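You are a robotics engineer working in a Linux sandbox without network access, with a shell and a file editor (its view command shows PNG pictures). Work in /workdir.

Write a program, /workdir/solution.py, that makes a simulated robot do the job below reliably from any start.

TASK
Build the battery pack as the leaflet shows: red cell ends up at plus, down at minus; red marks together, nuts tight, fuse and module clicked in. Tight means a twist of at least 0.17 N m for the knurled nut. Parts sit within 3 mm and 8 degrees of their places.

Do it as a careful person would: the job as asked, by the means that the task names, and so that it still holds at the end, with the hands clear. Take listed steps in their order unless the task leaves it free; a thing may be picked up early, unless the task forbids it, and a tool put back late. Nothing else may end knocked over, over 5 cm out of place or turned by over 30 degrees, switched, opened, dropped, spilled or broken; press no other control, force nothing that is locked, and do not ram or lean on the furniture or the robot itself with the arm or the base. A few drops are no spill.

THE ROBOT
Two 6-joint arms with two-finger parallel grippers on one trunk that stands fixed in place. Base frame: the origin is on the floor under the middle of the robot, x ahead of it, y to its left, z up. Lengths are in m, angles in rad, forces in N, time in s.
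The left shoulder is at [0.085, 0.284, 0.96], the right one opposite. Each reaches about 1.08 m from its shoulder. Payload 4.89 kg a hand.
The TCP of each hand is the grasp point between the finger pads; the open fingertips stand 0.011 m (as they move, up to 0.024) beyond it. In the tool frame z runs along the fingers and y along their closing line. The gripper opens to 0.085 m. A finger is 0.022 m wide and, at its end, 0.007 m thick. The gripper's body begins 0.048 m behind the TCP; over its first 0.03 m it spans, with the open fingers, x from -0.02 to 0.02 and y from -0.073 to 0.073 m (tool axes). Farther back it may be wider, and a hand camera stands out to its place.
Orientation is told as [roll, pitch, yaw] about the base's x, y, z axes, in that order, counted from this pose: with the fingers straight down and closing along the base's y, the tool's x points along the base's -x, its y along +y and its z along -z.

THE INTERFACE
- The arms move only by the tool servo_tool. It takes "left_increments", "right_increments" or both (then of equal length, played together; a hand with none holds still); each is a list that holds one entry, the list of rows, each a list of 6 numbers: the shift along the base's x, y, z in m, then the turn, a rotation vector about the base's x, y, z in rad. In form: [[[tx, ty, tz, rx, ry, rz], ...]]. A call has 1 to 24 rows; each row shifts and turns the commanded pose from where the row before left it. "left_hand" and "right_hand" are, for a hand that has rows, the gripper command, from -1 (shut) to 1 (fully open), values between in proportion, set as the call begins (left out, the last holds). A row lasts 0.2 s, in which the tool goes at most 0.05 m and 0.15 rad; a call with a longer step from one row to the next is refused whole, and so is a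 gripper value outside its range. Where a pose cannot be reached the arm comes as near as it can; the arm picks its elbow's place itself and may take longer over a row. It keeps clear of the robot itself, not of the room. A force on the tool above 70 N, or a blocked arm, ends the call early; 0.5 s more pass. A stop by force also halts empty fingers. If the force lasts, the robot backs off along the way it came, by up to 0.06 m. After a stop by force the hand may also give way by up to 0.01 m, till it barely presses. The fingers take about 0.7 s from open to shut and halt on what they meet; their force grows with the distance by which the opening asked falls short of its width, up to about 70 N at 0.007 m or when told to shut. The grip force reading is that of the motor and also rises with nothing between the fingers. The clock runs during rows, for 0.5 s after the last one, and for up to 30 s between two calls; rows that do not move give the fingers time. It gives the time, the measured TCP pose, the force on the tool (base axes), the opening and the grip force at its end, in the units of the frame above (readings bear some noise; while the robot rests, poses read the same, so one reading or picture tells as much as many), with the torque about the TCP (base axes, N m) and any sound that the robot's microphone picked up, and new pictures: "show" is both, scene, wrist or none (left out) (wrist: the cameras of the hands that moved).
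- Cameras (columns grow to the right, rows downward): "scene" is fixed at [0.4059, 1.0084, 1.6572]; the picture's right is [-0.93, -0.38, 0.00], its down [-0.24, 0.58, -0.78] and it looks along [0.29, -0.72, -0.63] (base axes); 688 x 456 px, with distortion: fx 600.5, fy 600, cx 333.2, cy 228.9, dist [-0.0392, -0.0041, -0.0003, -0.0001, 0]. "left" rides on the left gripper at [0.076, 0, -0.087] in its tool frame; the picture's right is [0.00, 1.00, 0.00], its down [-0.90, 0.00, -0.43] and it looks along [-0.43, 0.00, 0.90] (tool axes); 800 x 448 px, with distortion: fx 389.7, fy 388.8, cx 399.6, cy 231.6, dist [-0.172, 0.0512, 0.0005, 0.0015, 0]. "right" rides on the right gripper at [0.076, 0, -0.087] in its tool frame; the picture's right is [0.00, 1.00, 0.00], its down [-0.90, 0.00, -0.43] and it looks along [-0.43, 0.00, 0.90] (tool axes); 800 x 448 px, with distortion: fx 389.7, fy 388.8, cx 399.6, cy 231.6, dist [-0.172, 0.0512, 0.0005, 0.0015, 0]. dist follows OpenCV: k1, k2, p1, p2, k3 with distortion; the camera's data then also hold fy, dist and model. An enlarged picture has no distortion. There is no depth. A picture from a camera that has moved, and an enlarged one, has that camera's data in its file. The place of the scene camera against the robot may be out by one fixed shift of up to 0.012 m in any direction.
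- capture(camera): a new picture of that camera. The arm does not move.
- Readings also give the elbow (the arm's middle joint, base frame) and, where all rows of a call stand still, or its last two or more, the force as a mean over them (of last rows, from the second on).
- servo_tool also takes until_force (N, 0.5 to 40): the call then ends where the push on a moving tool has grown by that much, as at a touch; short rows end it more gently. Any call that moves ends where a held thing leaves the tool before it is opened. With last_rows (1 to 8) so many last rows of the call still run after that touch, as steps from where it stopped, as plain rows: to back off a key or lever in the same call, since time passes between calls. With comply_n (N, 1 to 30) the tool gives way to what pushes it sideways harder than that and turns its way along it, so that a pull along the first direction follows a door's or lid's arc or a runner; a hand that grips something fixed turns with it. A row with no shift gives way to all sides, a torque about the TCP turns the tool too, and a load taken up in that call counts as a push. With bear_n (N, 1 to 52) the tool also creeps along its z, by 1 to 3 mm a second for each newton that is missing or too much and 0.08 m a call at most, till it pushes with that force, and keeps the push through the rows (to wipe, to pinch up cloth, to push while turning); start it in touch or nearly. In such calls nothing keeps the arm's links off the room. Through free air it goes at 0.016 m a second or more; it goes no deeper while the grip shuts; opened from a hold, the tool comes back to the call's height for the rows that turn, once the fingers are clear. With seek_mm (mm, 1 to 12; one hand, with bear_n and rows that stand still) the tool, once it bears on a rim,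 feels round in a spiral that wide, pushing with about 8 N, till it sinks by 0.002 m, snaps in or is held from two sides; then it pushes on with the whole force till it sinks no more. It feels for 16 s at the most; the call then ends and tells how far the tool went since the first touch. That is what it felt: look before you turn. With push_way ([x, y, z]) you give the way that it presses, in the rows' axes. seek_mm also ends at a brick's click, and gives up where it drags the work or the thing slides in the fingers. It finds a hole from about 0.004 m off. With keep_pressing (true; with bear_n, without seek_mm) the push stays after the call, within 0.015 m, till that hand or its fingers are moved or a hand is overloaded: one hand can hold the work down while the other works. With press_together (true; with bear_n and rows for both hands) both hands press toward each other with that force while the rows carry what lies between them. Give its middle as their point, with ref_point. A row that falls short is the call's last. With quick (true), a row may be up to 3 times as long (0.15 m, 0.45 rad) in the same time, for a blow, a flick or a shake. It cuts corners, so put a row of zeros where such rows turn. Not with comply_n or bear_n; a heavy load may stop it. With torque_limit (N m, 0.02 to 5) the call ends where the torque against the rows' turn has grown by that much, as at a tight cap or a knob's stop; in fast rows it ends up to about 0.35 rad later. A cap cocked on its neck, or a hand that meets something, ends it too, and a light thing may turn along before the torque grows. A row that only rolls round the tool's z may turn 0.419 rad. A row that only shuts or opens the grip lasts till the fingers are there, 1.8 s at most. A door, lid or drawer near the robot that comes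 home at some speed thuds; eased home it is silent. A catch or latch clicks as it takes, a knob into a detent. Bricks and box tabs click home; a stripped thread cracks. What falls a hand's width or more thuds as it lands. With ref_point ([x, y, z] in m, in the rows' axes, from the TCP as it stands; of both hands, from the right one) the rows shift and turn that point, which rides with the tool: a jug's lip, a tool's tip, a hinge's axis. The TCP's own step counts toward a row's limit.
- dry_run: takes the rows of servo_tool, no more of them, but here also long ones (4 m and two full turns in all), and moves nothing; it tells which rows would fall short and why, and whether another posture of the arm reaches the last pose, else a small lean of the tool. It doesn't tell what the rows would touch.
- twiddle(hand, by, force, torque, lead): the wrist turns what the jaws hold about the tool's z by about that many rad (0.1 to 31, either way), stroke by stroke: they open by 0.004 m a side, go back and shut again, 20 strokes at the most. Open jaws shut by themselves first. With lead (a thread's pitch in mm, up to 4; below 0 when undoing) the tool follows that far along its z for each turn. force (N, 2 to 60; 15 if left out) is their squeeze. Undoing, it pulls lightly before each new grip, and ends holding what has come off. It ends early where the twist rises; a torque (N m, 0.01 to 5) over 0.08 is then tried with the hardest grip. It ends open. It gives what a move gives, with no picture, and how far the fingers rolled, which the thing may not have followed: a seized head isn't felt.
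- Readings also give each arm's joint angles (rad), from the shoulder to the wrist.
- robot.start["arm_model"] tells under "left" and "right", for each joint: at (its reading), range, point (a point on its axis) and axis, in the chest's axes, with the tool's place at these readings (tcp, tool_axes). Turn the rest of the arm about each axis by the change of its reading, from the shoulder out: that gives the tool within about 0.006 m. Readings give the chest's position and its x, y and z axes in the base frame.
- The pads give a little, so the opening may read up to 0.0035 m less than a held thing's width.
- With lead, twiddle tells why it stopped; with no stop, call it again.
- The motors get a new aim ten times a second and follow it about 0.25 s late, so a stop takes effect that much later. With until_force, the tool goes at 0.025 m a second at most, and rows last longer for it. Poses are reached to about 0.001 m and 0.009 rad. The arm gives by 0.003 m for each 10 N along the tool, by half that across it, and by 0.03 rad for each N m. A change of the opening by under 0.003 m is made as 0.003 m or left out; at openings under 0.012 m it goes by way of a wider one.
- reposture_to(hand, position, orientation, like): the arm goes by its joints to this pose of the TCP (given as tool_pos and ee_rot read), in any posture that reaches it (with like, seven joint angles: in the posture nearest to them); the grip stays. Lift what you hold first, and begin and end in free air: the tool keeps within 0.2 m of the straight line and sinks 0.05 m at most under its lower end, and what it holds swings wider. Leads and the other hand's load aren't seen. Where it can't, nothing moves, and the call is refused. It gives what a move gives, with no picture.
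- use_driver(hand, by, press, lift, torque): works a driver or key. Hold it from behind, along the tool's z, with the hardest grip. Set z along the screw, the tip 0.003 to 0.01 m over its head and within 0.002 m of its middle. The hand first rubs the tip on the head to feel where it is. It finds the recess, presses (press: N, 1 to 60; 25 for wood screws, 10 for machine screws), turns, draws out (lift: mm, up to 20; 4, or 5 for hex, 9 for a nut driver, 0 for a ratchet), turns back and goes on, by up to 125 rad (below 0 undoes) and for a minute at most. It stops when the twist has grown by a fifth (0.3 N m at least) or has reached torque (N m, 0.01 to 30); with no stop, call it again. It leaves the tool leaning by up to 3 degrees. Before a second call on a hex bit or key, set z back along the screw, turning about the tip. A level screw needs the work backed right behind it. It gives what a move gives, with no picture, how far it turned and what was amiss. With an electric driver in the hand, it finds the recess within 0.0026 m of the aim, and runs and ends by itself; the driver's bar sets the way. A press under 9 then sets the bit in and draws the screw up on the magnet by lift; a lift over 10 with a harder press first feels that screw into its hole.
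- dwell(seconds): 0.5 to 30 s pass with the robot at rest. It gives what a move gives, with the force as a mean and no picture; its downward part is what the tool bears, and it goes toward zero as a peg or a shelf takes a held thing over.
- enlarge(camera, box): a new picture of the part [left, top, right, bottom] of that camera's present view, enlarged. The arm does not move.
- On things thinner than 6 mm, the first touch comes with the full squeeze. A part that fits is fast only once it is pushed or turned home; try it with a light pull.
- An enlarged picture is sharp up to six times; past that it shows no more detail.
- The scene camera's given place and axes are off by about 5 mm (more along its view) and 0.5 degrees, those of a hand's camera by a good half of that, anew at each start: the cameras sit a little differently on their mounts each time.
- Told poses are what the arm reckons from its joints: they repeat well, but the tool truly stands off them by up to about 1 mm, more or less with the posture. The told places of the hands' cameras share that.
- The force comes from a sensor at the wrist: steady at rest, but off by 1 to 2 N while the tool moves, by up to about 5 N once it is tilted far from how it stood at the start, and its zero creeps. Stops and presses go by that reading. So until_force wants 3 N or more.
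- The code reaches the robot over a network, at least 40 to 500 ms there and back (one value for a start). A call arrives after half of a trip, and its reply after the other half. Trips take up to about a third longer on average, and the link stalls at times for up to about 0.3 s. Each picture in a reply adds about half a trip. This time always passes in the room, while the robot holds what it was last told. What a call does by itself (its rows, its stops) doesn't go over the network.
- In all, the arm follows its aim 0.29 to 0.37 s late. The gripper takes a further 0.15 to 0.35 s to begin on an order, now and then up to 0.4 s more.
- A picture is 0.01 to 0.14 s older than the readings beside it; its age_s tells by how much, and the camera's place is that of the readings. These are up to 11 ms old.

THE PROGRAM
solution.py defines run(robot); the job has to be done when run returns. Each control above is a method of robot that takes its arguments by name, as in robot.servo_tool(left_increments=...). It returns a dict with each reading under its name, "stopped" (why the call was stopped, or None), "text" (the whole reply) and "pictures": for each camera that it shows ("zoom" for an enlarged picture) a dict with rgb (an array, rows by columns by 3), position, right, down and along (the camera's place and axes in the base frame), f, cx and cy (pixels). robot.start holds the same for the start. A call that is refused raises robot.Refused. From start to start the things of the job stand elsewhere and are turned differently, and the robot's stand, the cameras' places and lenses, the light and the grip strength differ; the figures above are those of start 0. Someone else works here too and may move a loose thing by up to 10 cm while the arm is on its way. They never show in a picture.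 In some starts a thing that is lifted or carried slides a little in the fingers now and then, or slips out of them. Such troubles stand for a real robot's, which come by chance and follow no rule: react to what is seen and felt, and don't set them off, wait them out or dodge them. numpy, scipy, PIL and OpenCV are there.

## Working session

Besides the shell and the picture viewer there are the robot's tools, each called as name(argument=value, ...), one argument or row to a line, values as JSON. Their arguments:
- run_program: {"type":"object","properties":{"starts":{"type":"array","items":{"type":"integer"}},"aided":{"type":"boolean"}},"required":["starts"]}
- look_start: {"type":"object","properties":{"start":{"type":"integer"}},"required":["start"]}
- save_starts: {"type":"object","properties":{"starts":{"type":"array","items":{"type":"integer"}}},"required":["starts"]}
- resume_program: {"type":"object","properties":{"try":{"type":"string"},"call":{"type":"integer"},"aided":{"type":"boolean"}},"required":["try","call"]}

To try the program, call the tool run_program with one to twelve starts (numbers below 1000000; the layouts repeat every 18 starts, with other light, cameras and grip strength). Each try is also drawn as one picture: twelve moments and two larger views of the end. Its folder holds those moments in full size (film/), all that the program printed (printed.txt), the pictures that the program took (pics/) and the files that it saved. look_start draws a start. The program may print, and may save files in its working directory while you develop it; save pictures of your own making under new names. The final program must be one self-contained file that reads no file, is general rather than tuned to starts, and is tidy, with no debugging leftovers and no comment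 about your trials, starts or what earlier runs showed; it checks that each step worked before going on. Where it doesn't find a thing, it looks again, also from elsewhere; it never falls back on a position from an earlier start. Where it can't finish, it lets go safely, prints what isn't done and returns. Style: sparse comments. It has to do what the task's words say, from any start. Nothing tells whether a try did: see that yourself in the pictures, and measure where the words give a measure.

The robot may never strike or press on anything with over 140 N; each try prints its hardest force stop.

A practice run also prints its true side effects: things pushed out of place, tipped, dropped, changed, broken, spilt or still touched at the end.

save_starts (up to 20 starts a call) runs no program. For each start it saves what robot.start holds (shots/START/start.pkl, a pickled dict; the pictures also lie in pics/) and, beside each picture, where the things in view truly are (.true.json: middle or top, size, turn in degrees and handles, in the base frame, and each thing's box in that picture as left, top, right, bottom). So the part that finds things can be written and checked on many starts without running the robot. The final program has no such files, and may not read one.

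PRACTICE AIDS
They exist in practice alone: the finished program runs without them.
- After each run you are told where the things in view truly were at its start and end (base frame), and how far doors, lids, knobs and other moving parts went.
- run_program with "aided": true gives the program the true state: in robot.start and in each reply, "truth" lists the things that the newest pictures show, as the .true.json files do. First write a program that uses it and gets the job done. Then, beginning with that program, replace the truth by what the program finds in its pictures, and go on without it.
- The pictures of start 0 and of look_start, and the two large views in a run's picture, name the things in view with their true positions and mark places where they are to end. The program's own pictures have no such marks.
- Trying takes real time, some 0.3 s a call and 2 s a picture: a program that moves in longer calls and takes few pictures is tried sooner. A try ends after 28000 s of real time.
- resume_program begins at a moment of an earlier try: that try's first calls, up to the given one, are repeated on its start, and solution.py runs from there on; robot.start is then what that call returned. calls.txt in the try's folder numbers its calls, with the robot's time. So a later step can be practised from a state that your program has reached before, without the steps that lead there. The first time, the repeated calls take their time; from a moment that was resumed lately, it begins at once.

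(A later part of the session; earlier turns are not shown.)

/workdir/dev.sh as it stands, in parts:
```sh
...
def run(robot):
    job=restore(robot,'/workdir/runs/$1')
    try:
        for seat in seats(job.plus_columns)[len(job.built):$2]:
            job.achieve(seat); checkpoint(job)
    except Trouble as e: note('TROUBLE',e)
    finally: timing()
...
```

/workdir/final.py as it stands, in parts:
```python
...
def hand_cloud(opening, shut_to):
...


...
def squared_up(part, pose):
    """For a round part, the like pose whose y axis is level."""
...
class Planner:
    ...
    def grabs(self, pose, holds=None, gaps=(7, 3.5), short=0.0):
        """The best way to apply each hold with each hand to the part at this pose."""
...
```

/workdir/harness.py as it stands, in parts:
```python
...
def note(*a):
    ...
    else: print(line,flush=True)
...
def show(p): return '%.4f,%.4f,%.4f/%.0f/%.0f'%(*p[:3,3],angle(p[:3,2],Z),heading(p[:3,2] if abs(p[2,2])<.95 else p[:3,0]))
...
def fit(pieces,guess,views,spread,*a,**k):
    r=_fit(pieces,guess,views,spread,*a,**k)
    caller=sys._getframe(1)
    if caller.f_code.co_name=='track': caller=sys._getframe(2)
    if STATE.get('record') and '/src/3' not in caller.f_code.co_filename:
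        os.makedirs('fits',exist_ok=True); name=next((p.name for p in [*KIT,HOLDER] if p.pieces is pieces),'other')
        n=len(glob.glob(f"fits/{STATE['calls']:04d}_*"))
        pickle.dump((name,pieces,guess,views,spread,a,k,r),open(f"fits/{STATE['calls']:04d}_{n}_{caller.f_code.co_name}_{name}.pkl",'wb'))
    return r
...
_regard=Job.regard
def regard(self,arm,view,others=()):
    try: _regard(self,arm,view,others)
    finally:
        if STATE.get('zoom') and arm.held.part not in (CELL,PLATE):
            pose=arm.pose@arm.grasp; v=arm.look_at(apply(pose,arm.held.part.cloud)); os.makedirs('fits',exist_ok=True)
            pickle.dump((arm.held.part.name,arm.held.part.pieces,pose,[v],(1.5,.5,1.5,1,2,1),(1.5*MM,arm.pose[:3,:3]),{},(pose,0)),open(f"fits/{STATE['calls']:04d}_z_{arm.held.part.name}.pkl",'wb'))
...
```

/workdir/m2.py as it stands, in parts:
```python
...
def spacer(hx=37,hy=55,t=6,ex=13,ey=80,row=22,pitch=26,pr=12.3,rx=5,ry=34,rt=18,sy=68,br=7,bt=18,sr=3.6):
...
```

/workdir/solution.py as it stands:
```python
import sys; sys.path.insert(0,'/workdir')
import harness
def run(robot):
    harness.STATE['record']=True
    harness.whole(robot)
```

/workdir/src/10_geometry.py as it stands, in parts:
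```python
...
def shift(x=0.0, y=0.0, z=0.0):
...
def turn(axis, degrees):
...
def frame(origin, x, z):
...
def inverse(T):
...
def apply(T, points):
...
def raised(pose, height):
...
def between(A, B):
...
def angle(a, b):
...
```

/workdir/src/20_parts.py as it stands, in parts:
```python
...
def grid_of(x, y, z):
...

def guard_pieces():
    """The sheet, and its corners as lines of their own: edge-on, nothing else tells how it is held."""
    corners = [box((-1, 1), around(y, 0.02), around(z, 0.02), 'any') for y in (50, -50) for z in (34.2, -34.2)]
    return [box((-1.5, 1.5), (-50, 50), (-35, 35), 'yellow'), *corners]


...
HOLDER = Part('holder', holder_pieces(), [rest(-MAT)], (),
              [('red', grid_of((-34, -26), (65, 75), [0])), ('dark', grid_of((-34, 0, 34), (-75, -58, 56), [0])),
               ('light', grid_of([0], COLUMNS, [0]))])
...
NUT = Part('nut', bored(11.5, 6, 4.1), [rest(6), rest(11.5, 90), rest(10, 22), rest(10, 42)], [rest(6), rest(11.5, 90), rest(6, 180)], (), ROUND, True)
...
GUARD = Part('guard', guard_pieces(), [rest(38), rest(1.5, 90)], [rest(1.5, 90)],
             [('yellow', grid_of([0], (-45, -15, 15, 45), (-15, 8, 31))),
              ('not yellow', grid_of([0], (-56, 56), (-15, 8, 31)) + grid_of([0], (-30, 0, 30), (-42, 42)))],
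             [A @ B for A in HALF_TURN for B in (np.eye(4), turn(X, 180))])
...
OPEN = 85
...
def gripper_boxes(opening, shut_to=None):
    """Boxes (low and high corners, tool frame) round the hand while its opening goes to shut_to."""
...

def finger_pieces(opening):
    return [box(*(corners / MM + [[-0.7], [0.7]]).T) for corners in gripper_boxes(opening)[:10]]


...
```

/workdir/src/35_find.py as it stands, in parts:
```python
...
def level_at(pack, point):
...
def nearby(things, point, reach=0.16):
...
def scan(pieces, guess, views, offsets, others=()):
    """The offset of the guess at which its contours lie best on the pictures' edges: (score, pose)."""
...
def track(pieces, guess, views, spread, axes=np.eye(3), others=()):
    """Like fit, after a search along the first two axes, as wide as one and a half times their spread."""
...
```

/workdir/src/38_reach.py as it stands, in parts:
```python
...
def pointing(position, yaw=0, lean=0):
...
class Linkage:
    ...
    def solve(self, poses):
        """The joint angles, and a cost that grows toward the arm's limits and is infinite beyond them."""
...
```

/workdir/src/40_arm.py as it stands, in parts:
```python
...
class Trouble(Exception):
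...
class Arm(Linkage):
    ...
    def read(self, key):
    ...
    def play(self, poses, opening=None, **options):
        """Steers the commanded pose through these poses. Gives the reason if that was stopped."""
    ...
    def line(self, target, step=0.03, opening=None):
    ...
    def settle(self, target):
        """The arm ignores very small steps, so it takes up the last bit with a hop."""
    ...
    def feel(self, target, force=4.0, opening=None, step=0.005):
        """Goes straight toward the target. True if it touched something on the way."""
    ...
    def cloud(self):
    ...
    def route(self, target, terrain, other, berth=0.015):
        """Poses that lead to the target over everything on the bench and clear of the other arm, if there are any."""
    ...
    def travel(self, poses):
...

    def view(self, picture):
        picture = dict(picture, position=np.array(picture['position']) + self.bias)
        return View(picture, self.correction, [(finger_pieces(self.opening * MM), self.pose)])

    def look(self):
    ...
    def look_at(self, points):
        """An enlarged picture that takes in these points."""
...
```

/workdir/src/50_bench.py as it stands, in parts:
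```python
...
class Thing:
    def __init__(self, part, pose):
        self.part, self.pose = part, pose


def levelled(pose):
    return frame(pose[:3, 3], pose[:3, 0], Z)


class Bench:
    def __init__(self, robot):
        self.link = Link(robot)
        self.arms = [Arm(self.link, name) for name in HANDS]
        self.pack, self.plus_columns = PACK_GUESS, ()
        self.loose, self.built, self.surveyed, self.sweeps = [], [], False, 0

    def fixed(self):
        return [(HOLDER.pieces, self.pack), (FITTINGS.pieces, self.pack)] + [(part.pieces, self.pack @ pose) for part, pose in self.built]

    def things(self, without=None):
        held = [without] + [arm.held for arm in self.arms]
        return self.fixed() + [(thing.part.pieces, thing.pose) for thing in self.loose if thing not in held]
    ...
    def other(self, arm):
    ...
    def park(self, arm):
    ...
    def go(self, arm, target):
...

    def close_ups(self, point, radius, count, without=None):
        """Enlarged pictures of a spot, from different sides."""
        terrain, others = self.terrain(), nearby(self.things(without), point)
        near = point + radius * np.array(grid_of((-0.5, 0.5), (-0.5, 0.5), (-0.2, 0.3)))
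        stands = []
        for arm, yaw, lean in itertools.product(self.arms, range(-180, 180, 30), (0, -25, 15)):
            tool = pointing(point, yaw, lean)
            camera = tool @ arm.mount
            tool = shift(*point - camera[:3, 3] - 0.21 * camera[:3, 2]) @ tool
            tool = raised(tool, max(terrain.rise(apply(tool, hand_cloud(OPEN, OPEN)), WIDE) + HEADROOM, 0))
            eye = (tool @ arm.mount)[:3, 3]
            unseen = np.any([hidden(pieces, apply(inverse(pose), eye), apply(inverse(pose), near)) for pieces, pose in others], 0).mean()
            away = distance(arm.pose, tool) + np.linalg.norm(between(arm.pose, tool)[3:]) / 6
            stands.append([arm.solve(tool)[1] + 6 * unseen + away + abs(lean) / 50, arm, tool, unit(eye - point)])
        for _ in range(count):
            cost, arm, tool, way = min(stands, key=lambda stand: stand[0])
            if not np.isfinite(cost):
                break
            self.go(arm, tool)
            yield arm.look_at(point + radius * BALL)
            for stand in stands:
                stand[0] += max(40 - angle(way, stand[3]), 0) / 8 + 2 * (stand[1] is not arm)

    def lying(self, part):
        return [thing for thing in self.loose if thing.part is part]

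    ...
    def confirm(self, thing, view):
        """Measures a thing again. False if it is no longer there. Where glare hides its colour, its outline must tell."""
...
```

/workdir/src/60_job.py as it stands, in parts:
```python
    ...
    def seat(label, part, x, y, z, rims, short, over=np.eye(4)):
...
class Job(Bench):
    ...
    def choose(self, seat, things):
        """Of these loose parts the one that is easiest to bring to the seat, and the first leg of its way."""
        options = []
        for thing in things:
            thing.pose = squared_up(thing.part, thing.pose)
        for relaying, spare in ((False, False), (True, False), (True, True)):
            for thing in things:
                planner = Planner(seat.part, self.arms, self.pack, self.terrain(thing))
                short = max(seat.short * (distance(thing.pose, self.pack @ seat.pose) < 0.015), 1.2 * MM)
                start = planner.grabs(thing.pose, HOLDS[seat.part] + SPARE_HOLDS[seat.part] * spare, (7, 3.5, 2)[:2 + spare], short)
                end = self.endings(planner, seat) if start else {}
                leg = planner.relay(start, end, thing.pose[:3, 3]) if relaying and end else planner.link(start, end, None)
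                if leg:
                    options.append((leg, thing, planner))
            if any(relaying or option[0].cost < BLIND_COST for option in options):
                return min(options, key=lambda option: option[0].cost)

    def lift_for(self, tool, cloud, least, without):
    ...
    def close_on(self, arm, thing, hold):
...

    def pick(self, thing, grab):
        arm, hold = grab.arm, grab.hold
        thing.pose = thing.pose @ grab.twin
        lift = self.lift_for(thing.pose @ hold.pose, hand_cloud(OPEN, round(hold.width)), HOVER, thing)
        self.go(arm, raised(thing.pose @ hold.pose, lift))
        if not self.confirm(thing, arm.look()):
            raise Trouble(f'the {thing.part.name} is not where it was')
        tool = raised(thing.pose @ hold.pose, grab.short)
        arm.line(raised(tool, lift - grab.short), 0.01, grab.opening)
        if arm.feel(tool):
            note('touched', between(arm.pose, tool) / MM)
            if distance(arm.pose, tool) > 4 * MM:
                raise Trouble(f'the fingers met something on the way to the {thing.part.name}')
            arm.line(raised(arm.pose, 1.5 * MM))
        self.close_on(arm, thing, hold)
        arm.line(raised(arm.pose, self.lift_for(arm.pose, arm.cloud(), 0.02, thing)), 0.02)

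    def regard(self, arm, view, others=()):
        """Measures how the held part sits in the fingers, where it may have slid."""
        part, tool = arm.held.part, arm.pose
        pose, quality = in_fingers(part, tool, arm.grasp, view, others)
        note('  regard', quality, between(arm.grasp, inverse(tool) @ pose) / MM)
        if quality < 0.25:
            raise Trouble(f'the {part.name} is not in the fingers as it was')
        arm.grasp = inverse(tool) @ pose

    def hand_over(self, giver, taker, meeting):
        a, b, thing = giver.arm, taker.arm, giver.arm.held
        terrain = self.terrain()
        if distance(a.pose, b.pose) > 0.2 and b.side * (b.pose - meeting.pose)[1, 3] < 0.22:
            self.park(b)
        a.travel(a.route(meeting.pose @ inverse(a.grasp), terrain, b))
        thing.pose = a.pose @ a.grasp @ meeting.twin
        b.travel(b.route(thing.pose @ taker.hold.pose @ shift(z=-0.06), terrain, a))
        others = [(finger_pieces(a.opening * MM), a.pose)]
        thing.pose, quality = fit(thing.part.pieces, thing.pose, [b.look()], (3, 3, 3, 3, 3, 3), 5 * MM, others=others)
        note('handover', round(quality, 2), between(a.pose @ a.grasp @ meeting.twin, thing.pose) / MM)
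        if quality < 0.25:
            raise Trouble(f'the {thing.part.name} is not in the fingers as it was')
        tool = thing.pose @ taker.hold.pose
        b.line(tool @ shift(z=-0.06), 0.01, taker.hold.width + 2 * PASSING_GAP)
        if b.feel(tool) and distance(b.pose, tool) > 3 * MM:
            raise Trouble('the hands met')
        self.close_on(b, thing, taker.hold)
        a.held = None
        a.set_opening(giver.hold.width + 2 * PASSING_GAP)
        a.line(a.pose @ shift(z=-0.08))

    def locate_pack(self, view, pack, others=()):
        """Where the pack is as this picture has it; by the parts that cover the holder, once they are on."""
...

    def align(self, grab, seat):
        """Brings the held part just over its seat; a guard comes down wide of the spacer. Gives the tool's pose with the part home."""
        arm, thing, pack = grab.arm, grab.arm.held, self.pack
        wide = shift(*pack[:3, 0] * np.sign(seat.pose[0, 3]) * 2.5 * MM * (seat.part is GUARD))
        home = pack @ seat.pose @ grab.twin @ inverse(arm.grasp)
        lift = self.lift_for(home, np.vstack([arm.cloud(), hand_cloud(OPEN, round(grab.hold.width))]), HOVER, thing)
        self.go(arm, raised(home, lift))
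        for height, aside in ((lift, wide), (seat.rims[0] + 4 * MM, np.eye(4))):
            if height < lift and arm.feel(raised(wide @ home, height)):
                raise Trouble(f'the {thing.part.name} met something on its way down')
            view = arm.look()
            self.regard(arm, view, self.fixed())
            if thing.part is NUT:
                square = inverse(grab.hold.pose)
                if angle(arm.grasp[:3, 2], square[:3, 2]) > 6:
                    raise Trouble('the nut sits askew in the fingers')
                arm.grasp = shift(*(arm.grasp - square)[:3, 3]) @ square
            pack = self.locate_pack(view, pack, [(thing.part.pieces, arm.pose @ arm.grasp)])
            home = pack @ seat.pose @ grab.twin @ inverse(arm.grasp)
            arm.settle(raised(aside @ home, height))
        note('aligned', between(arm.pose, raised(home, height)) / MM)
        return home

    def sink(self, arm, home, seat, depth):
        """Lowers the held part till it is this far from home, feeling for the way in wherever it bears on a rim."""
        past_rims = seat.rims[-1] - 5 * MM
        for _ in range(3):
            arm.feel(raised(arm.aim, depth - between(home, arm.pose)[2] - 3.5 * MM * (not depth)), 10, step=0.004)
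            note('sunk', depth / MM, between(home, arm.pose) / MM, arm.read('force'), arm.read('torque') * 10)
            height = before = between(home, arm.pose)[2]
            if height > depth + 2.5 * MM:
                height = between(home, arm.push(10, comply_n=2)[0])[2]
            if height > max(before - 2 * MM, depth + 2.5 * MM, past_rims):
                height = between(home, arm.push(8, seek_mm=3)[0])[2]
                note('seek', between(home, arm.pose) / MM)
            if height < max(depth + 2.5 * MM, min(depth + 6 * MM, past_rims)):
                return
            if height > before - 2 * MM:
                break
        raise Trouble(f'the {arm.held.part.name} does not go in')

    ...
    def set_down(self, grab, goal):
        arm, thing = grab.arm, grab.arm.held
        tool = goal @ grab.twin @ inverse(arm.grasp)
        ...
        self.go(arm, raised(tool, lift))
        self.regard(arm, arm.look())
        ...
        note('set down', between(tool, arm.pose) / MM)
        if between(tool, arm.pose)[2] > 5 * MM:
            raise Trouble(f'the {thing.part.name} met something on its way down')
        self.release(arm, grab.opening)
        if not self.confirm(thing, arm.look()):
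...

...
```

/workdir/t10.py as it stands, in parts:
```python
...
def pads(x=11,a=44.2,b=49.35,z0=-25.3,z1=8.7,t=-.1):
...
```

```bash
cd /workdir && cat src/35_find.py
```

```text
# ---------------------------------------------------------------- finding things

HUES = {'red': (-2, 13, 0.42), 'orange': (24, 13, 0.5), 'yellow': (50, 11, 0.55), 'green': (135, 36, 0.26),
        'blue': (222, 16, 0.55), 'purple': (268, 26, 0.27)}


def ramp(values, middle, width):
    return np.clip((values - middle) / width + 0.5, 0, 1)


def colour_map(view, colour):
    if colour not in view.maps:
        if colour == 'any colour':
            result = np.max([colour_map(view, hue) for hue in HUES], 0)
        elif colour == 'cell':
            result = cv2.morphologyEx(np.maximum(colour_map(view, 'green'), colour_map(view, 'red')), cv2.MORPH_CLOSE, np.ones((7, 7)))
        else:
            hue, saturation, value = cv2.split(cv2.cvtColor(view.smooth / 255, cv2.COLOR_RGB2HSV))
            if colour in HUES:
                middle, half, least = HUES[colour]
                result = ramp(-np.abs((hue - middle + 180) % 360 - 180), -half, 6) * ramp(saturation, least, 0.14) * ramp(value, 0.14, 0.08)
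            elif colour == 'dark':
                result = ramp(-value, -0.45, 0.15) * ramp(-saturation * value, -0.13, 0.06)
            else:
                result = ramp(value, 0.5, 0.25) * ramp(-saturation, -0.16 if colour == 'pale' else -0.25, 0.1)
            result = np.rint(255 * result).astype(np.uint8)
        view.maps[colour] = result
    return view.maps[colour]


def colour_at(view, colour, pixels):
    if colour.startswith('not '):
        return 1 - colour_at(view, colour[4:], pixels)
    return sample(colour_map(view, colour), pixels) / 255


def uncovered(view, things, margin=3):
    """1 where the picture shows none of these things, nor the fingers."""
    free = np.ones(view.rgb.shape[:2], np.uint8)
    for pieces, pose in [*view.blockers, *things]:
        for piece in pieces:
            points = apply(pose, piece.points)
            points = points[(points - view.eye) @ view.pose[:3, 2] > 0.01]
            if piece.planes is not None and len(points) > 2:
                cv2.fillConvexPoly(free, cv2.convexHull(np.clip(view.project(points), -4000, 4000).astype(np.int32)), 0)
    return cv2.erode(free, np.ones((2 * margin + 1,) * 2, np.uint8))


def level_at(pack, point):
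    x, y, _ = np.moveaxis(apply(inverse(pack), point) / MM, -1, 0)
    on_board = (x > BOARD[0][0]) & (x < BOARD[0][1]) & (y > BOARD[1][0]) & (y < BOARD[1][1])
    return pack[2, 3] + np.where(on_board, MAT, TABLE) * MM


class Survey:
    """Pictures of a stretch of the bench, laid over each other on a level grid."""

    def __init__(self, views, ground, step, known=()):
        self.views, self.ground, self.step = views, ground, step
        self.across = unit(ground[1, 0] - ground[0, 0]), unit(ground[0, 1] - ground[0, 0])
        self.free = [uncovered(view, known) for view in views]
        self.layers = {}

    @classmethod
    def over(cls, views, pack, xs, ys, step, known=()):
        x, y = np.meshgrid(np.arange(*xs, step), np.arange(*ys, step), indexing='ij')
        ground = apply(pack, np.stack([x, y, 0 * x], -1))
        ground[..., 2] = level_at(pack, ground)
        return cls(views, ground, step, known)

    def sights(self, height):
        """For each picture the spots that it shows at this height, their pixels and their weights."""
        if height not in self.layers:
            points = self.ground + Z * height
            self.layers[height] = []
            for view, free in zip(self.views, self.free):
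                pixels = view.project(points).astype(np.float32)
                shown = view.inside(pixels) & (sample(free, pixels) > 0)
                to = points[shown] - view.eye
                self.layers[height].append((view, shown, pixels[shown], ((to[:, 2] ** 2 / (to ** 2).sum(1)) ** 2).astype(np.float32)))
        return self.layers[height]

    def blend(self, height, read, least_weight):
        total, weights = np.zeros((2, *self.ground.shape[:2]), np.float32)
        for view, shown, pixels, weight in self.sights(height):
            if len(pixels):
                total[shown] += read(view, pixels) * weight
                weights[shown] += weight
        return total / (weights + least_weight)

    def layer(self, colour, height):
        height = round(height / (4 * MM)) * 4 * MM
        if (colour, height) not in self.layers:
            self.layers[colour, height] = self.blend(height, lambda view, pixels: colour_at(view, colour, pixels), 0.02)
        return self.layers[colour, height]

    def proposals(self, part, count):
        """The likeliest poses of a coloured part, the best for each spot and way of lying."""
        found = []
        for lie in part.rests:
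            upright = abs(lie[2, 2]) > 0.9
            first = apply(lie, part.probes[0][1])
            spots = np.argwhere(ndimage.maximum_filter(self.layer(part.probes[0][0], first[:, 2].mean()) > 0.4,
                                                       2 * int(np.hypot(*first.T[:2]).min() / self.step) + 5))
            if not len(spots):
                continue
            yaws = [0] if part.round and upright else range(0, 360, 6 if part.radius > 0.05 else 12)
            scores = np.ones((len(yaws), len(spots)))
            for row, yaw in zip(scores, yaws):
                for colour, points in part.probes:
                    total = 0
                    for point in apply(turn(Z, yaw) @ lie, points):
                        at = np.clip(spots + np.rint([point @ way / self.step for way in self.across]).astype(int), 0, np.array(self.ground.shape[:2]) - 1)
                        total = total + self.layer(colour, point[2])[at[:, 0], at[:, 1]]
                    row *= 0.1 + 0.9 * total / len(points)
            best = scores.max(0) ** (2 / len(part.probes))
            for _ in range(count):
                k = best.argmax()
                if best[k] < 0.3:
                    break
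                found.append((best[k], shift(*self.ground[tuple(spots[k])]) @ turn(Z, yaws[scores[:, k].argmax()]) @ lie))
                best[np.linalg.norm(spots - spots[k], axis=1) * self.step < max(0.5 * part.radius, 0.016)] = 0
        return sorted(found, key=lambda entry: -entry[0])

    def oddities(self, count):
        """Spots with sharp, curved edges that no known thing accounts for, in each picture that shows them."""
        energy = {}
        for view, free in zip(self.views, self.free):
            picture = np.log(view.smooth + 60)
            sharp = picture - cv2.GaussianBlur(picture, (0, 0), 3)
            du, dv = (np.clip(cv2.Sobel(sharp, -1, *order) / 8, -0.04, 0.04) * free[..., None] for order in ((1, 0), (0, 1)))
            width = 5 * MM / view.pixel_size(view.on_level(view.middle, self.ground[0, 0, 2]))
            uu, uv, vv = (cv2.GaussianBlur((a * b).mean(2), (0, 0), width) for a, b in ((du, du), (du, dv), (dv, dv)))
            energy[view] = np.maximum((uu + vv) / 2 - np.hypot((uu - vv) / 2, uv), 0) ** 0.25
        odd = np.max([self.blend(height * MM, lambda view, pixels: sample(energy[view], pixels), 0.1) for height in (8, 20)], 0)
        odd = ndimage.gaussian_filter(100 * odd ** 2, 3 * MM / self.step)
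        peaks = np.argwhere((odd == ndimage.maximum_filter(odd, int(20 * MM / self.step))) & (odd > 0.1))
        peaks = sorted(peaks, key=lambda at: -odd[tuple(at)])[:count]
        return [(odd[tuple(at)], self.ground[tuple(at)]) for at in peaks]


def best_views(views, point, count, others=()):
    near = point + np.array([[0, 0, 0], [8, 8, 0], [8, -8, 0], [-8, 8, 0], [-8, -8, 0]]) * MM
    worth = [view.shows(near, others).mean() ** 2 * unit(view.eye - point)[2] / view.pixel_size(point) for view in views]
    return [views[k] for k in np.argsort(worth)[::-1][:count] if worth[k] > 0.3 * max(worth) > 0]


def coloured(part, pose, views, others=()):
    """The share of the part's coloured contour that has the right colour on its inner side."""
    shares = {}
    for view in views:
        points, normals, index = outline(part.pieces, pose, view, others)
        for i in np.unique(index):
            if part.pieces[i].colour in HUES:
                pixels = view.project(apply(pose, points[index == i])) - normals[index == i] * 2 * MM / view.pixel_size(pose[:3, 3])
                shares.setdefault(part.pieces[i].colour, []).extend(colour_at(view, part.pieces[i].colour, pixels))
    return np.mean([np.mean(values) for values in shares.values()]) if shares else 0.0


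def nearby(things, point, reach=0.16):
    return [(pieces, pose) for pieces, pose in things if np.linalg.norm(pose[:3, 3] - point) < reach or pieces is FITTINGS.pieces]


def likeness(part, pose, quality, views, others):
    return np.sqrt(quality * coloured(part, pose, views, others)) if part.probes else quality


def search(part, guess, views, rises, others):
    """The best fit near a guess that may be off by a centimetre, by some turn and by these heights: (likeness, pose)."""
    def shown(pose):
        return sum(len(outline(part.pieces, pose, view, others)[0]) for view in views) + 1

    def support(fits):
        return max(quality * shown(pose) for pose, quality in fits)

    spread = 3, 3, 3 if len(views) > 1 else 1, 3, 3, 5
    offsets = np.array(grid_of(np.arange(-9, 9.1), np.arange(-9, 9.1), rises)) * MM
    yaws = [0] if part.round and abs(guess[2, 2]) > 0.99 else np.arange(-4, 5) * (0.025 if part.radius > 0.05 else 0.06)
    scanned = [scan(part.pieces, nudge(guess, np.r_[np.zeros(5), yaw]), views, offsets, others) for yaw in yaws]
    fits = [fit(part.pieces, start, views, spread, reach * MM, others=others)
            for start, reach in ((guess, 4.5), (max(scanned, key=lambda entry: entry[0])[1], 2.5))]
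    for other in part.lookalikes:
        turned = [fit(part.pieces, pose @ other, views, spread, 2 * MM, others=others) for pose, _ in fits]
        if support(turned) > 1.12 * support(fits):
            fits = turned
    most = max(shown(pose) for pose, _ in fits)
    return max(((likeness(part, pose, quality * shown(pose) / most, views, others), pose) for pose, quality in fits), key=lambda entry: entry[0])


def tipped(part, worth, pose, views, others):
    """Improves a middling find by tipping it, for a part that leans on something: (likeness, pose)."""
    offsets = np.array(grid_of(np.arange(-9, 9.1), np.arange(-9, 9.1), (-4, 0, 4, 8))) * MM
    while 0.3 < worth < 0.65:
        guesses = [scan(part.pieces, nudge(pose, np.r_[0, 0, 0, 0.16 * np.cos(way), 0.16 * np.sin(way), 0]), views, offsets, others)
                   for way in np.arange(8) * np.pi / 4]
        fits = [fit(part.pieces, guess, views, (3, 3, 3, 5, 5, 5), 3 * MM, others=others)
                for _, guess in sorted(guesses, key=lambda entry: -entry[0])[:3]]
        better, leaning = max(((likeness(part, *entry, views, others), entry[0]) for entry in fits), key=lambda entry: entry[0])
        if better < worth + 0.05:
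            break
        worth, pose = better, leaning
    return worth, pose


def is_known(part, pose, known):
    return any(pieces is part.pieces and distance(pose, other) < 0.014 for pieces, other in known)


def recognise(part, survey, count, known=()):
    """Up to count poses of a coloured part that the pictures bear out, besides the known ones."""
    tried = []
    for _, guess in survey.proposals(part, count + 3 + sum(pieces is part.pieces for pieces, _ in known)):
        if is_known(part, guess, known) or any(worth > 0.6 and overlap(part, guess, part, pose) for worth, pose in tried):
            continue
        others = nearby(known, guess[:3, 3])
        views = best_views(survey.views, guess[:3, 3], 3, others)
        if views:
            worth, pose = tipped(part, *search(part, guess, views, (-10, -5, 0, 5, 10), others), views, others)
            if max(view.shows(apply(pose, part.cloud[::5]), others).mean() for view in views) > 0.5:
                tried.append((worth, pose))
    kept = []
    for worth, pose in sorted(tried, key=lambda entry: -entry[0]):
        if worth > 0.45 and not is_known(part, pose, known) and not any(overlap(part, pose, part, other) for _, other in kept):
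            kept.append((worth, pose))
    return kept[:count]


def overlap(part, pose, other, other_pose, depth=1.2 * MM):
    if distance(pose, other_pose) > part.radius + other.radius:
        return False
    points = apply(inverse(other_pose) @ pose, np.vstack([part.cloud, part.cloud * 0.5]))
    return distance(pose, other_pose) < 0.012 or any(piece.planes is not None and piece.gap(points).min() < -depth for piece in other.pieces)


def edge_field(view, point):
    """For each pixel the cosine and sine of twice its edge's direction; zero where there is no edge."""
    width = max(round(0.7 * MM / view.pixel_size(point)), 1)
    if width not in view.maps:
        picture = cv2.GaussianBlur(view.smooth, (0, 0), 0.8 * np.sqrt(width ** 2 - 0.99))
        du, dv = (cv2.Sobel(picture, -1, *order) * width / 8 for order in ((1, 0), (0, 1)))
        uu, uv, vv = ((a * b).mean(2) for a, b in ((du, du), (du, dv), (dv, dv)))
        usual = cv2.blur(uu + vv, (6 * width + 1,) * 2)
        view.maps[width] = np.dstack([uu - vv, 2 * uv]) / (0.5 * (uu + vv) + usual + 8)[..., None]
    return view.maps[width]


def scan(pieces, guess, views, offsets, others=()):
    """The offset of the guess at which its contours lie best on the pictures' edges: (score, pose)."""
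    scores, count = np.zeros(len(offsets)), 20
    for view in views:
        points, normals, _ = outline(pieces, guess, view, others)
        if len(points):
            moves = view.project(guess[:3, 3] + offsets) - view.project(guess[:3, 3])
            field = sample(edge_field(view, guess[:3, 3]), view.project(apply(guess, points)) + moves[:, None])
            scores += field[..., 0] @ (normals[:, 0] ** 2 - normals[:, 1] ** 2) + field[..., 1] @ (2 * normals[:, 0] * normals[:, 1])
            count += len(points)
    return scores.max() / count, shift(*offsets[scores.argmax()]) @ guess


def colourless(part, pose, views):
    points = apply(pose, part.cloud)
    return 1 - np.mean([colour_at(view, 'any colour', view.project(points)).mean() for view in views])


def identify(ground, views, others=(), parts=PLAIN):
    """Which of the plain round parts lies at this spot, and how: (quality, part, pose)."""
    tried = [(0.0, NUT, shift(*ground))]
    for part in parts if views else ():
        for lie in part.rests:
            tilt = angle(lie[:3, 2], Z)
            yaws = [0] if tilt < 1 else range(90, 270, 15) if tilt > 89 else range(0, 360, 30)
            across = np.arange(-1, 1.01, 0.125) * max(10 * MM, 1.1 * lie[2, 3] if tilt < 89 else part.radius)
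            offsets = np.array(grid_of(across, across, np.array((-2, 1, 4) if tilt > 89 else (0, 2) if tilt < 1 else (-7, -3, 1, 5)) * MM))
            scanned = [scan(part.pieces, shift(*ground) @ turn(Z, yaw) @ lie, views, offsets, others) for yaw in yaws]
            for _, guess in sorted(scanned, key=lambda entry: -entry[0])[:2]:
                pose, quality = fit(part.pieces, guess, views, (3, 3, 3, 10, 10, 10), 2.5 * MM, others=others)
                edges = max(scan(part.pieces, pose, views, np.zeros((1, 3)), others)[0], 0)
                tried.append((np.sqrt(quality * edges) * min(1.4 * colourless(part, pose, views), 1), part, pose))
    return max(tried, key=lambda entry: entry[0])


def track(pieces, guess, views, spread, axes=np.eye(3), others=()):
    """Like fit, after a search along the first two axes, as wide as one and a half times their spread."""
    offsets = np.array(grid_of(*[np.linspace(-1.5, 1.5, 2 * int(min(4 * s, 12)) + 1) * s * MM for s in spread[:2]], [0])) @ axes.T
    return fit(pieces, scan(pieces, guess, views, offsets, others)[1], views, spread, 1.8 * MM, axes, others)


def in_fingers(part, tool, grasp, view, others=()):
    """The pose of a held part, which may have slid or swung between the pads, and the quality of that fit."""
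    axes, spread = tool[:3, :3], (1.5, 0.6, 1.5, 1.5, 2, 1)
    tries = [track(part.pieces, tool @ turn(X, cant) @ grasp, [view], (0.8, *spread[1:]), axes, others) for cant in (0, -1.5, 1.5)]
    steady, quality = max(tries, key=lambda entry: entry[1] - 3 * np.linalg.norm(between(tool @ grasp, entry[0])[3:]))
    offsets = np.array(grid_of(np.arange(-10, 10.1, 0.4), (-0.4, 0, 0.4), [0])) * MM @ axes.T
    guesses = [scan(part.pieces, tool @ shift(z=slid * MM) @ turn(Y, tilt) @ inverse(tool) @ steady, [view], offsets, others)
               for slid in np.arange(-3, 10, 1.5) for tilt in (-25, -18, -12, -8, -4.5, -2, 0, 2, 4.5, 8, 12, 18, 25)]
    fits = [fit(part.pieces, guess, [view], spread, 1.5 * MM, axes, others) for _, guess in sorted(guesses, key=lambda entry: -entry[0])[:8]]
    slid = max(fits, key=lambda entry: entry[1] - 8 * distance(entry[0], steady))
    return slid if slid[1] > quality + 0.12 else (steady, quality)


def calibrate(views, pack, opening):
    """The camera's offset from its told place, from pictures of the holder and the fingers: (offset, holder pose, quality)."""
    prior = np.r_[np.full(3, 3 * MM), np.full(3, 0.006), np.full(3, 0.02), 0.0002, 0.0002, 0.05, np.tile([0.0005] * 3 + [0.002] * 3, len(views))]
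    strips, tools = finger_strips(opening), [view.blockers[0][1] for view in views]
    views, bare = ([copy.copy(view) for view in views] for _ in range(2))
    for view in bare:
        view.blockers = []

    def unpack(s):
        steps = (s * prior).reshape(-1, 6)
        pose = nudge(pack, steps[1])
        return nudge(np.eye(4), steps[0]), pose, [nudge(pose, step) for step in steps[2:]]

    state = np.zeros(len(prior))
    holders = [fit(HOLDER.pieces, pack, [view], (6, 6, 4, 0.5, 0.5, 3), 8 * MM)[0] for view in views]
    for reach in (1.5 * MM, 1.0 * MM, 0.8 * MM):
        found = [match(HOLDER.pieces, pose, view, reach) for pose, view in zip(holders, views)]
        for tool, view in zip(tools, bare) if state.any() else ():
            found.append(match(strips, fit(strips, tool, [view], (2, 2, 2, 0.5, 0.5, 0.5), 2.5 * MM)[0], view, 0.8 * MM))

        def errors(s):
            offset, _, poses = unpack(s)
            return np.concatenate([misses(pose, view, f, view.told @ offset) for pose, view, f in zip(poses + tools, views * 2, found)])

        state = improved(errors, np.concatenate([f[3] for f in found]), state, np.geomspace(12 * MM, 0.4 * MM, 10), 0.3 * MM)
        offset, pose, holders = unpack(state)
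        for view in views + bare:
            view.pose = view.told @ offset
    return offset, pose, float(np.mean(np.abs(errors(state)) < 0.5 * MM))


def best_calibration(views, pack, opening):
    """Calibrates from several heights of the holder, and again from the best outcome while that improves."""
    best = np.eye(4), pack, -1.0
    while True:
        tries = [calibrate(views, raised(best[1], height * MM), opening) for height in (-8, -4, 0, 4, 8)]
        found = max(tries, key=lambda entry: entry[2])
        if found[2] < best[2] + 0.01:
            return max(found, best, key=lambda entry: entry[2])
        best = found


def plus_marks(pack, views):
    """The two columns of pockets whose mark has a cross bar."""
    def bar(y):
        points = apply(pack, np.array([(-5, y, 0), (5, y, 0)]) * MM)
        values = [sample(view.smooth, view.project(points)).mean(1)[view.shows(points, [(HOLDER.pieces, pack)])] for view in views]
        return np.median(np.concatenate(values))

    return sorted(COLUMNS, key=bar)[2:]
```

```bash
cd /workdir && cp -r src src_bak_030 && python3 - <<'E'
def sub(p,a,b):
    s=open(p).read(); assert s.count(a)==1,(p,a,s.count(a)); open(p,'w').write(s.replace(a,b))
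sub('src/20_parts.py','''def finger_pieces(opening):
    return [box(*(corners / MM + [[-0.7], [0.7]]).T) for corners in gripper_boxes(opening)[:10]]
''','''def hand_pieces(opening):
    return [box(*(corners / MM + [[-0.7], [0.7]]).T) for corners in gripper_boxes(opening)]


def finger_pieces(opening):
    return hand_pieces(opening)[:10]
''')
sub('src/20_parts.py','''def guard_pieces():
    """The sheet, and its corners as lines of their own: edge-on, nothing else tells how it is held."""
''','''def guard_pieces():
    """The sheet, and its corners as lines of their own: edge-on, nothing else tells where it ends."""
''')
sub('src/35_find.py','''def in_fingers(part, tool, grasp, view, others=()):
    """The pose of a held part, which may have slid or swung between the pads, and the quality of that fit."""
    axes, spread = tool[:3, :3], (1.5, 0.6, 1.5, 1.5, 2, 1)
    tries = [track(part.pieces, tool @ turn(X, cant) @ grasp, [view], (0.8, *spread[1:]), axes, others) for cant in (0, -1.5, 1.5)]
    steady, quality = max(tries, key=lambda entry: entry[1] - 3 * np.linalg.norm(between(tool @ grasp, entry[0])[3:]))
''','''def canted(part, tool, grasp, view, others, spread, most=1.5):
    """The pose of a held part that may be canted by so many degrees between the pads, and the quality of that fit."""
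    tries = [track(part.pieces, tool @ turn(X, cant) @ grasp, [view], spread, tool[:3, :3], others) for cant in np.arange(-most, most + 1, 1.5)]
    return max(tries, key=lambda entry: entry[1] - 4.5 / most * np.linalg.norm(between(tool @ grasp, entry[0])[3:]))


def in_fingers(part, tool, grasp, view, others=(), cant=1.5):
    """Like canted, for a part that may also have slid or swung along the pads."""
    axes, spread = tool[:3, :3], (1.5, 0.6, 1.5, 1.5, 2, 1)
    steady, quality = canted(part, tool, grasp, view, others, (0.8, *spread[1:]), cant)
''')
sub('src/35_find.py','''def calibrate(views, pack, opening):
''','''def in_plane(guess, view, others):
    """The pose of a guard that may have slid or swung in its own plane, and the quality of that fit."""
    offsets = np.array(grid_of([0], np.arange(-14, 14.1, 0.7), np.arange(-14, 14.1, 1))) * MM @ guess[:3, :3].T
    guesses = [scan(GUARD.pieces, guess @ turn(X, swing), [view], offsets, others) for swing in np.arange(-15, 15.1, 1.5)]
    starts = [guess] + [pose for _, pose in sorted(guesses, key=lambda entry: -entry[0])[:3]]
    return max((fit(GUARD.pieces, start, [view], (0.2, 3, 3, 3, 0.2, 0.2), 2 * MM, guess[:3, :3], others) for start in starts), key=lambda entry: entry[1])


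def calibrate(views, pack, opening):
''')
sub('src/50_bench.py','''        self.part, self.pose = part, pose

''','''        self.part, self.pose = part, pose

    @property
    def flat(self):
        return self.part is GUARD and abs(self.pose[2, 0]) > 0.9

    @property
    def bottom(self):
        return apply(self.pose, self.part.cloud)[:, 2].min()

    @property
    def as_gripped(self):
        """A guard that lies aslant is gripped as if it lay level at its lowest edge."""
        if not self.flat:
            return self.pose
        normal = Z * np.sign(self.pose[2, 0])
        return frame(np.r_[self.pose[:2, 3], self.bottom + 1.5 * MM], normal, np.cross(normal, self.pose[:3, 1]))

''')
sub('src/50_bench.py','''    def close_ups(self, point, radius, count, without=None):
        """Enlarged pictures of a spot, from different sides."""
        terrain, others = self.terrain(), nearby(self.things(without), point)
''','''    def close_ups(self, point, radius, count, without=None):
        """Enlarged pictures of a spot, from different sides."""
        terrain, others = self.terrain(), nearby(self.things(without), point)
''')
sub('src/50_bench.py','''            tool = pointing(point, yaw, lean)
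            camera = tool @ arm.mount
            tool = shift(*point - camera[:3, 3] - 0.21 * camera[:3, 2]) @ tool
''','''            tool = arm.facing(point, yaw, lean, 0.21)
''')
sub('src/40_arm.py','''    def view(self, picture):
''','''    def facing(self, point, yaw, lean, reach):
        """The tool's pose from which its camera looks at a point from this far."""
        tool = pointing(point, yaw, lean)
        camera = tool @ self.mount
        return shift(*point - camera[:3, 3] - reach * camera[:3, 2]) @ tool

    def view(self, picture):
''')
sub('src/50_bench.py','''    def lying(self, part):
''','''    def face_on(self, arm):
        """A picture of the held guard's face over the pack, by the other hand. None if that cannot get there."""
        helper, terrain, guard = self.other(arm), self.terrain(), arm.pose @ arm.grasp
        stands = []
        for yaw, lean, reach in itertools.product(range(-45, 46, 15), (10, 25), (0.3, 0.36)):
            tool = helper.facing((guard[:3, 3] + self.pack[:3, 3]) / 2, yaw, lean, reach)
            stands.append((helper.solve(tool)[1] - 8 * abs((tool @ helper.mount)[:3, 2] @ guard[:3, 0]) + 5 * reach, tool))
        for cost, tool in sorted(stands, key=lambda stand: stand[0]):
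            poses = helper.route(tool, terrain, arm, 0.03) if np.isfinite(cost) else None
            if poses is not None:
                helper.travel(poses)
                view = helper.look_at(np.vstack([apply(guard, GUARD.cloud), apply(self.pack, HOLDER.pieces[1].points)]))
                view.blockers.append((hand_pieces(arm.opening * MM), arm.pose))
                note('face on', show(tool), cost)
                self.park(helper)
                return view

    def lying(self, part):
''')
s=open('src/60_job.py').read()
a=s.index('    def align(self, grab, seat):'); b=s.index('    def sink(self')
s=s[:a]+'''    def regard_face(self, arm, pack):
        """A hand sees its own guard only edge-on, so the other hand measures how it hangs over the pack."""
        view = self.face_on(arm)
        if view:
            guard = arm.pose @ arm.grasp
            error = self.locate_pack(view, pack, [(GUARD.pieces, guard)]) @ inverse(pack)
            pose, quality = in_plane(error @ guard, view, [])
            note('  face', quality, between(error @ guard, pose) / MM)
            if quality > 0.4:
                arm.grasp = inverse(error @ arm.pose) @ pose

    def take_aim(self, grab, seat, pack):
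        """Measures the held part and the pack. Gives the pack's pose, and the tool's with the part home."""
        arm, view = grab.arm, grab.arm.look()
        self.regard(arm, view, self.fixed())
        if seat.part is NUT:
            square = inverse(grab.hold.pose)
            if angle(arm.grasp[:3, 2], square[:3, 2]) > 6:
                raise Trouble('the nut sits askew in the fingers')
            arm.grasp = shift(*(arm.grasp - square)[:3, 3]) @ square
        pack = self.locate_pack(view, pack, [(seat.part.pieces, arm.pose @ arm.grasp)])
        if seat.part is GUARD:
            self.regard_face(arm, pack)
        return pack, pack @ seat.pose @ grab.twin @ inverse(arm.grasp)

    def align(self, grab, seat):
        """Brings the held part just over its seat; a guard comes down wide of the spacer. Gives the tool's pose with the part home."""
        arm, low = grab.arm, seat.rims[0] + 4 * MM
        wide = shift(*self.pack[:3, 0] * np.sign(seat.pose[0, 3]) * 2.5 * MM * (seat.part is GUARD))
        home = self.pack @ seat.pose @ grab.twin @ inverse(arm.grasp)
        lift = self.lift_for(home, np.vstack([arm.cloud(), hand_cloud(OPEN, round(grab.hold.width))]), HOVER, arm.held)
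        self.go(arm, raised(home, lift))
        pack, home = self.take_aim(grab, seat, self.pack)
        arm.settle(raised(wide @ home, lift))
        if arm.feel(raised(wide @ home, low)):
            raise Trouble(f'the {seat.part.name} met something on its way down')
        if seat.part is not GUARD:
            _, home = self.take_aim(grab, seat, pack)
        arm.settle(raised(home, low))
        note('aligned', between(arm.pose, raised(home, low)) / MM)
        return home

'''+s[b:]
a=s.index('    def pick(self, thing, grab):'); b=s.index('    def hand_over(self')
s=s[:a]+'''    def pick(self, thing, grab):
        """Takes a part up. A guard that lies flat is pinched with the fingertips on the ground."""
        arm, hold, flat = grab.arm, grab.hold, thing.flat
        thing.pose = thing.pose @ grab.twin
        lift = self.lift_for(thing.as_gripped @ hold.pose, hand_cloud(OPEN, round(hold.width)), HOVER, thing)
        self.go(arm, raised(thing.as_gripped @ hold.pose, lift))
        if not self.confirm(thing, arm.look()):
            raise Trouble(f'the {thing.part.name} is not where it was')
        tool = raised(thing.as_gripped @ hold.pose, grab.short)
        arm.line(raised(tool, lift - grab.short), 0.01, grab.opening)
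        if arm.feel(raised(tool, -9 * MM * flat)):
            note('touched', between(tool, arm.pose) / MM)
            if between(tool, arm.pose)[2] > 4 * MM:
                raise Trouble(f'the fingers met something on the way to the {thing.part.name}')
            if flat:
                arm.play([arm.aim] * 4, hold.width - 3, bear_n=3, push_way=[0, 0, -1])
                note('pinched', between(tool, arm.pose) / MM, arm.opening, arm.read('force'))
            else:
                arm.line(raised(arm.pose, 1.5 * MM))
        self.close_on(arm, thing, hold)
        arm.line(raised(arm.pose, self.lift_for(arm.pose, arm.cloud(), 0.02, thing)), 0.02)
        if flat:
            self.regard(arm, arm.look(), cant=12)

    def regard(self, arm, view, others=(), cant=1.5):
        """Measures how the held part sits in the fingers, where it may have slid."""
        part, tool = arm.held.part, arm.pose
        if part is GUARD and abs(arm.grasp[1, 0]) > 0.9:
            pose, quality = canted(part, tool, arm.grasp, view, others, (0, 0.6, 0, 1.5, 0, 1))
        else:
            pose, quality = in_fingers(part, tool, arm.grasp, view, others, cant)
        note('  regard', quality, between(arm.grasp, inverse(tool) @ pose) / MM)
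        if quality < 0.25:
            raise Trouble(f'the {part.name} is not in the fingers as it was')
        arm.grasp = inverse(tool) @ pose

'''+s[b:]
open('src/60_job.py','w').write(s)
sub('src/60_job.py','''            thing.pose = squared_up(thing.part, thing.pose)
''','''            thing.pose = raised(squared_up(thing.part, thing.pose), max(level_at(self.pack, thing.pose[:3, 3]) - thing.bottom, 0))
''')
sub('src/60_job.py','planner.grabs(thing.pose, HOLDS[seat.part] +','planner.grabs(thing.as_gripped, HOLDS[seat.part] +')
sub('src/60_job.py','''        if between(tool, arm.pose)[2] > 5 * MM:
            raise Trouble(f'the {thing.part.name} met something on its way down')
        self.release''','''        if between(tool, arm.pose)[2] > 7.5 * MM:
            raise Trouble(f'the {thing.part.name} met something on its way down')
        self.release''')
sub('harness.py','''def regard(self,arm,view,others=()):
    try: _regard(self,arm,view,others)''','''def regard(self,arm,view,others=(),**k):
    try: _regard(self,arm,view,others,**k)''')
sub('harness.py',"if caller.f_code.co_name=='track': caller=sys._getframe(2)","if caller.f_code.co_name=='track': caller=sys._getframe(2)\n    if caller.f_code.co_name=='<genexpr>' and sys._getframe(2).f_code.co_name=='in_plane': caller=sys._getframe(3)")
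E
python3 -c "import harness"; ls runs/028_start45/ck*; ./lg.sh 028_start45 | head -20; ls runs | tail -12
```

```text
runs/028_start45/ck125.pkl
runs/028_start45/ck143.pkl
runs/028_start45/ck199.pkl
runs/028_start45/ck234.pkl
runs/028_start45/ck269.pkl
runs/028_start45/ck287.pkl
runs/028_start45/ck30.pkl
runs/028_start45/ck365.pkl
runs/028_start45/ck381.pkl
runs/028_start45/ck398.pkl
runs/028_start45/ck415.pkl
runs/028_start45/ck440.pkl
runs/028_start45/ck87.pkl
[151 338s] TROUBLE cell at x -22, y -13  row 6 (left hand): the held thing left the tool
[294 645s] SOUND {'heard': 'thud'}
[294 645s] FOLLOW 19 [ -3.6 -64.5 1.3 -1283.9 -734.6 672.2] [ 42.8 78.7 130.2 178.9 217.8 -88.8] [ 24.7 65.7 199.5 341.6 137.7 -19
[294 645s] TROUBLE cell at x -22, y 39  row 4 (left hand): the held thing left the tool
[463 981s] TROUBLE guard at x -40 the guard does not sit in its place
[518 1073s] TROUBLE guard at x -40 the guard does not sit in its place
[573 1164s] TROUBLE guard at x -40 the guard does not sit in its place
[615 1234s] TROUBLE guard at x -40 the guard met something on its way down
[656 1317s] TROUBLE guard at x -40 the fingers missed the guard
[694 1389s] TROUBLE guard at x -40 the fingers missed the guard
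[727 1443s] shove 0.7821,-0.3095,0.7556/100/-91 right 0.7301,-0.3616,0.7759/180/-135 0.7442,-0.3475,0.7759/180/-135
[732 1467s] shoved [-0.1 -0.2 0.6 -3.5 -0.7 -3.4] [-1.8 -2.4 1.8]
[761 1516s] TROUBLE guard at x -40 the fingers missed the guard
[794 1570s] shove 0.7868,-0.3036,0.7565/79/88 right 0.7349,-0.3556,0.7759/180/-135 0.7491,-0.3414,0.7759/180/-135
[799 1591s] shoved [ 0. -0.2 0.4 2.8 -0. -0.4] [-1.1 -1.2 1.1]
[829 1649s] on pack guard 0 False
[857 1708s] on pack guard 0 False
[857 1708s] TROUBLE guard at x -40 no guard was found
[893 1774s] TROUBLE guard at x -40 the fingers missed the guard
[932 1852s] on pack guard 0 False
025_start30
026_start30
027_start37
027_start38
027_start43
027_start48
027_start57
028_start44
028_start45
028_start46
028_start51
028_start61
```

```bash
cd /workdir && sed -i 's/apply(self.pack, HOLDER.pieces\[1\].points)/apply(self.pack, HOLDER.cloud)/' src/50_bench.py && sed -i "s/    job=restore(robot,'\/workdir\/runs\/\$1')/    job=restore(robot,'\/workdir\/runs\/\$1'); STATE['record']=True; \$3/" dev.sh && cat dev.sh && ./dev.sh 028_start45/ck415.pkl 13 && cat solution.py
```

```text
#!/bin/bash
# dev.sh CKPATH UPTO : solution.py that goes on from a checkpoint
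cat > /workdir/solution.py <<F
import sys; sys.path.insert(0,'/workdir')
from harness import *
def run(robot):
    job=restore(robot,'/workdir/runs/$1'); STATE['record']=True; $3
    try:
        for seat in seats(job.plus_columns)[len(job.built):$2]:
            job.achieve(seat); checkpoint(job)
    except Trouble as e: note('TROUBLE',e)
    finally: timing()
F
cd /workdir && python3 -c "import harness"
import sys; sys.path.insert(0,'/workdir')
from harness import *
def run(robot):
    job=restore(robot,'/workdir/runs/028_start45/ck415.pkl'); STATE['record']=True; 
    try:
        for seat in seats(job.plus_columns)[len(job.built):13]:
            job.achieve(seat); checkpoint(job)
    except Trouble as e: note('TROUBLE',e)
    finally: timing()
```

resume_program(
  try="028_start45",
  call=415,
)

```text
start 45: the program ran to its end; ended at 1006 s after 58 calls; force stops 0; side effects: none; picture: runs/029_start45/film.png
truly, at the start (base frame, m): battery cell middle [0.65, 0.29, 0.785], turned -115.0 degrees; battery cell middle [0.65, 0.235, 0.785], turned -90.0 degrees; battery cell middle [0.65, 0.18, 0.785], turned -65.0 degrees; battery cell middle [0.618, 0.028, 0.785], turned 158.0 degrees; battery cell middle [0.71, 0.29, 0.785], turned -90.0 degrees; battery cell middle [0.71, 0.235, 0.785], turned -65.0 degrees; battery cell middle [0.71, 0.18, 0.785], turned -115.0 degrees; battery cell middle [0.702, 0.085, 0.785], turned -45.0 degrees; nylon sleeve middle [0.807, 0.277, 0.763], turned 59.0 degrees; side guard middle [0.861, -0.195, 0.788], turned -90.0 degrees; nylon sleeve middle [0.697, 0.337, 0.763], turned -147.0 degrees; side guard middle [0.861, -0.325, 0.788], turned -90.0 degrees; cell spacer middle [0.785, -0.26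, 0.768], turned -90.0 degrees; contact plate middle [0.668, -0.26, 0.768], turned -90.0 degrees; knurled nut middle [0.607, 0.237, 0.756], turned 159.0 degrees; knurled nut middle [0.779, 0.346, 0.756], turned -70.0 degrees
truly, at the end (base frame, m): battery cell middle [0.758, -0.069, 0.789], turned -87.0 degrees; battery cell middle [0.758, 0.009, 0.789], turned 44.0 degrees; battery cell middle [0.758, -0.043, 0.789], turned -124.0 degrees; battery cell middle [0.802, -0.069, 0.789], turned 67.0 degrees; battery cell middle [0.803, -0.017, 0.789], turned 179.0 degrees; battery cell middle [0.758, -0.017, 0.789], turned 170.0 degrees; battery cell middle [0.803, 0.009, 0.789], turned -175.0 degrees; battery cell middle [0.802, -0.043, 0.789], turned -2.0 degrees; nylon sleeve middle [0.78, -0.098, 0.791], turned 58.0 degrees; side guard middle [0.74, -0.029, 0.789], turned -90.0 degrees; nylon sleeve middle [0.781, 0.038, 0.791], turned -148.0 degrees; side guard middle [0.821, -0.03, 0.789], turned 90.0 degrees; cell spacer middle [0.78, -0.03, 0.814], turned -91.0 degrees; contact plate middle [0.668, -0.26, 0.768], turned -90.0 degrees; knurled nut middle [0.607, 0.237, 0.756], turned 159.0 degrees; knurled nut middle [0.779, 0.346, 0.756], turned -70.0 degrees
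```

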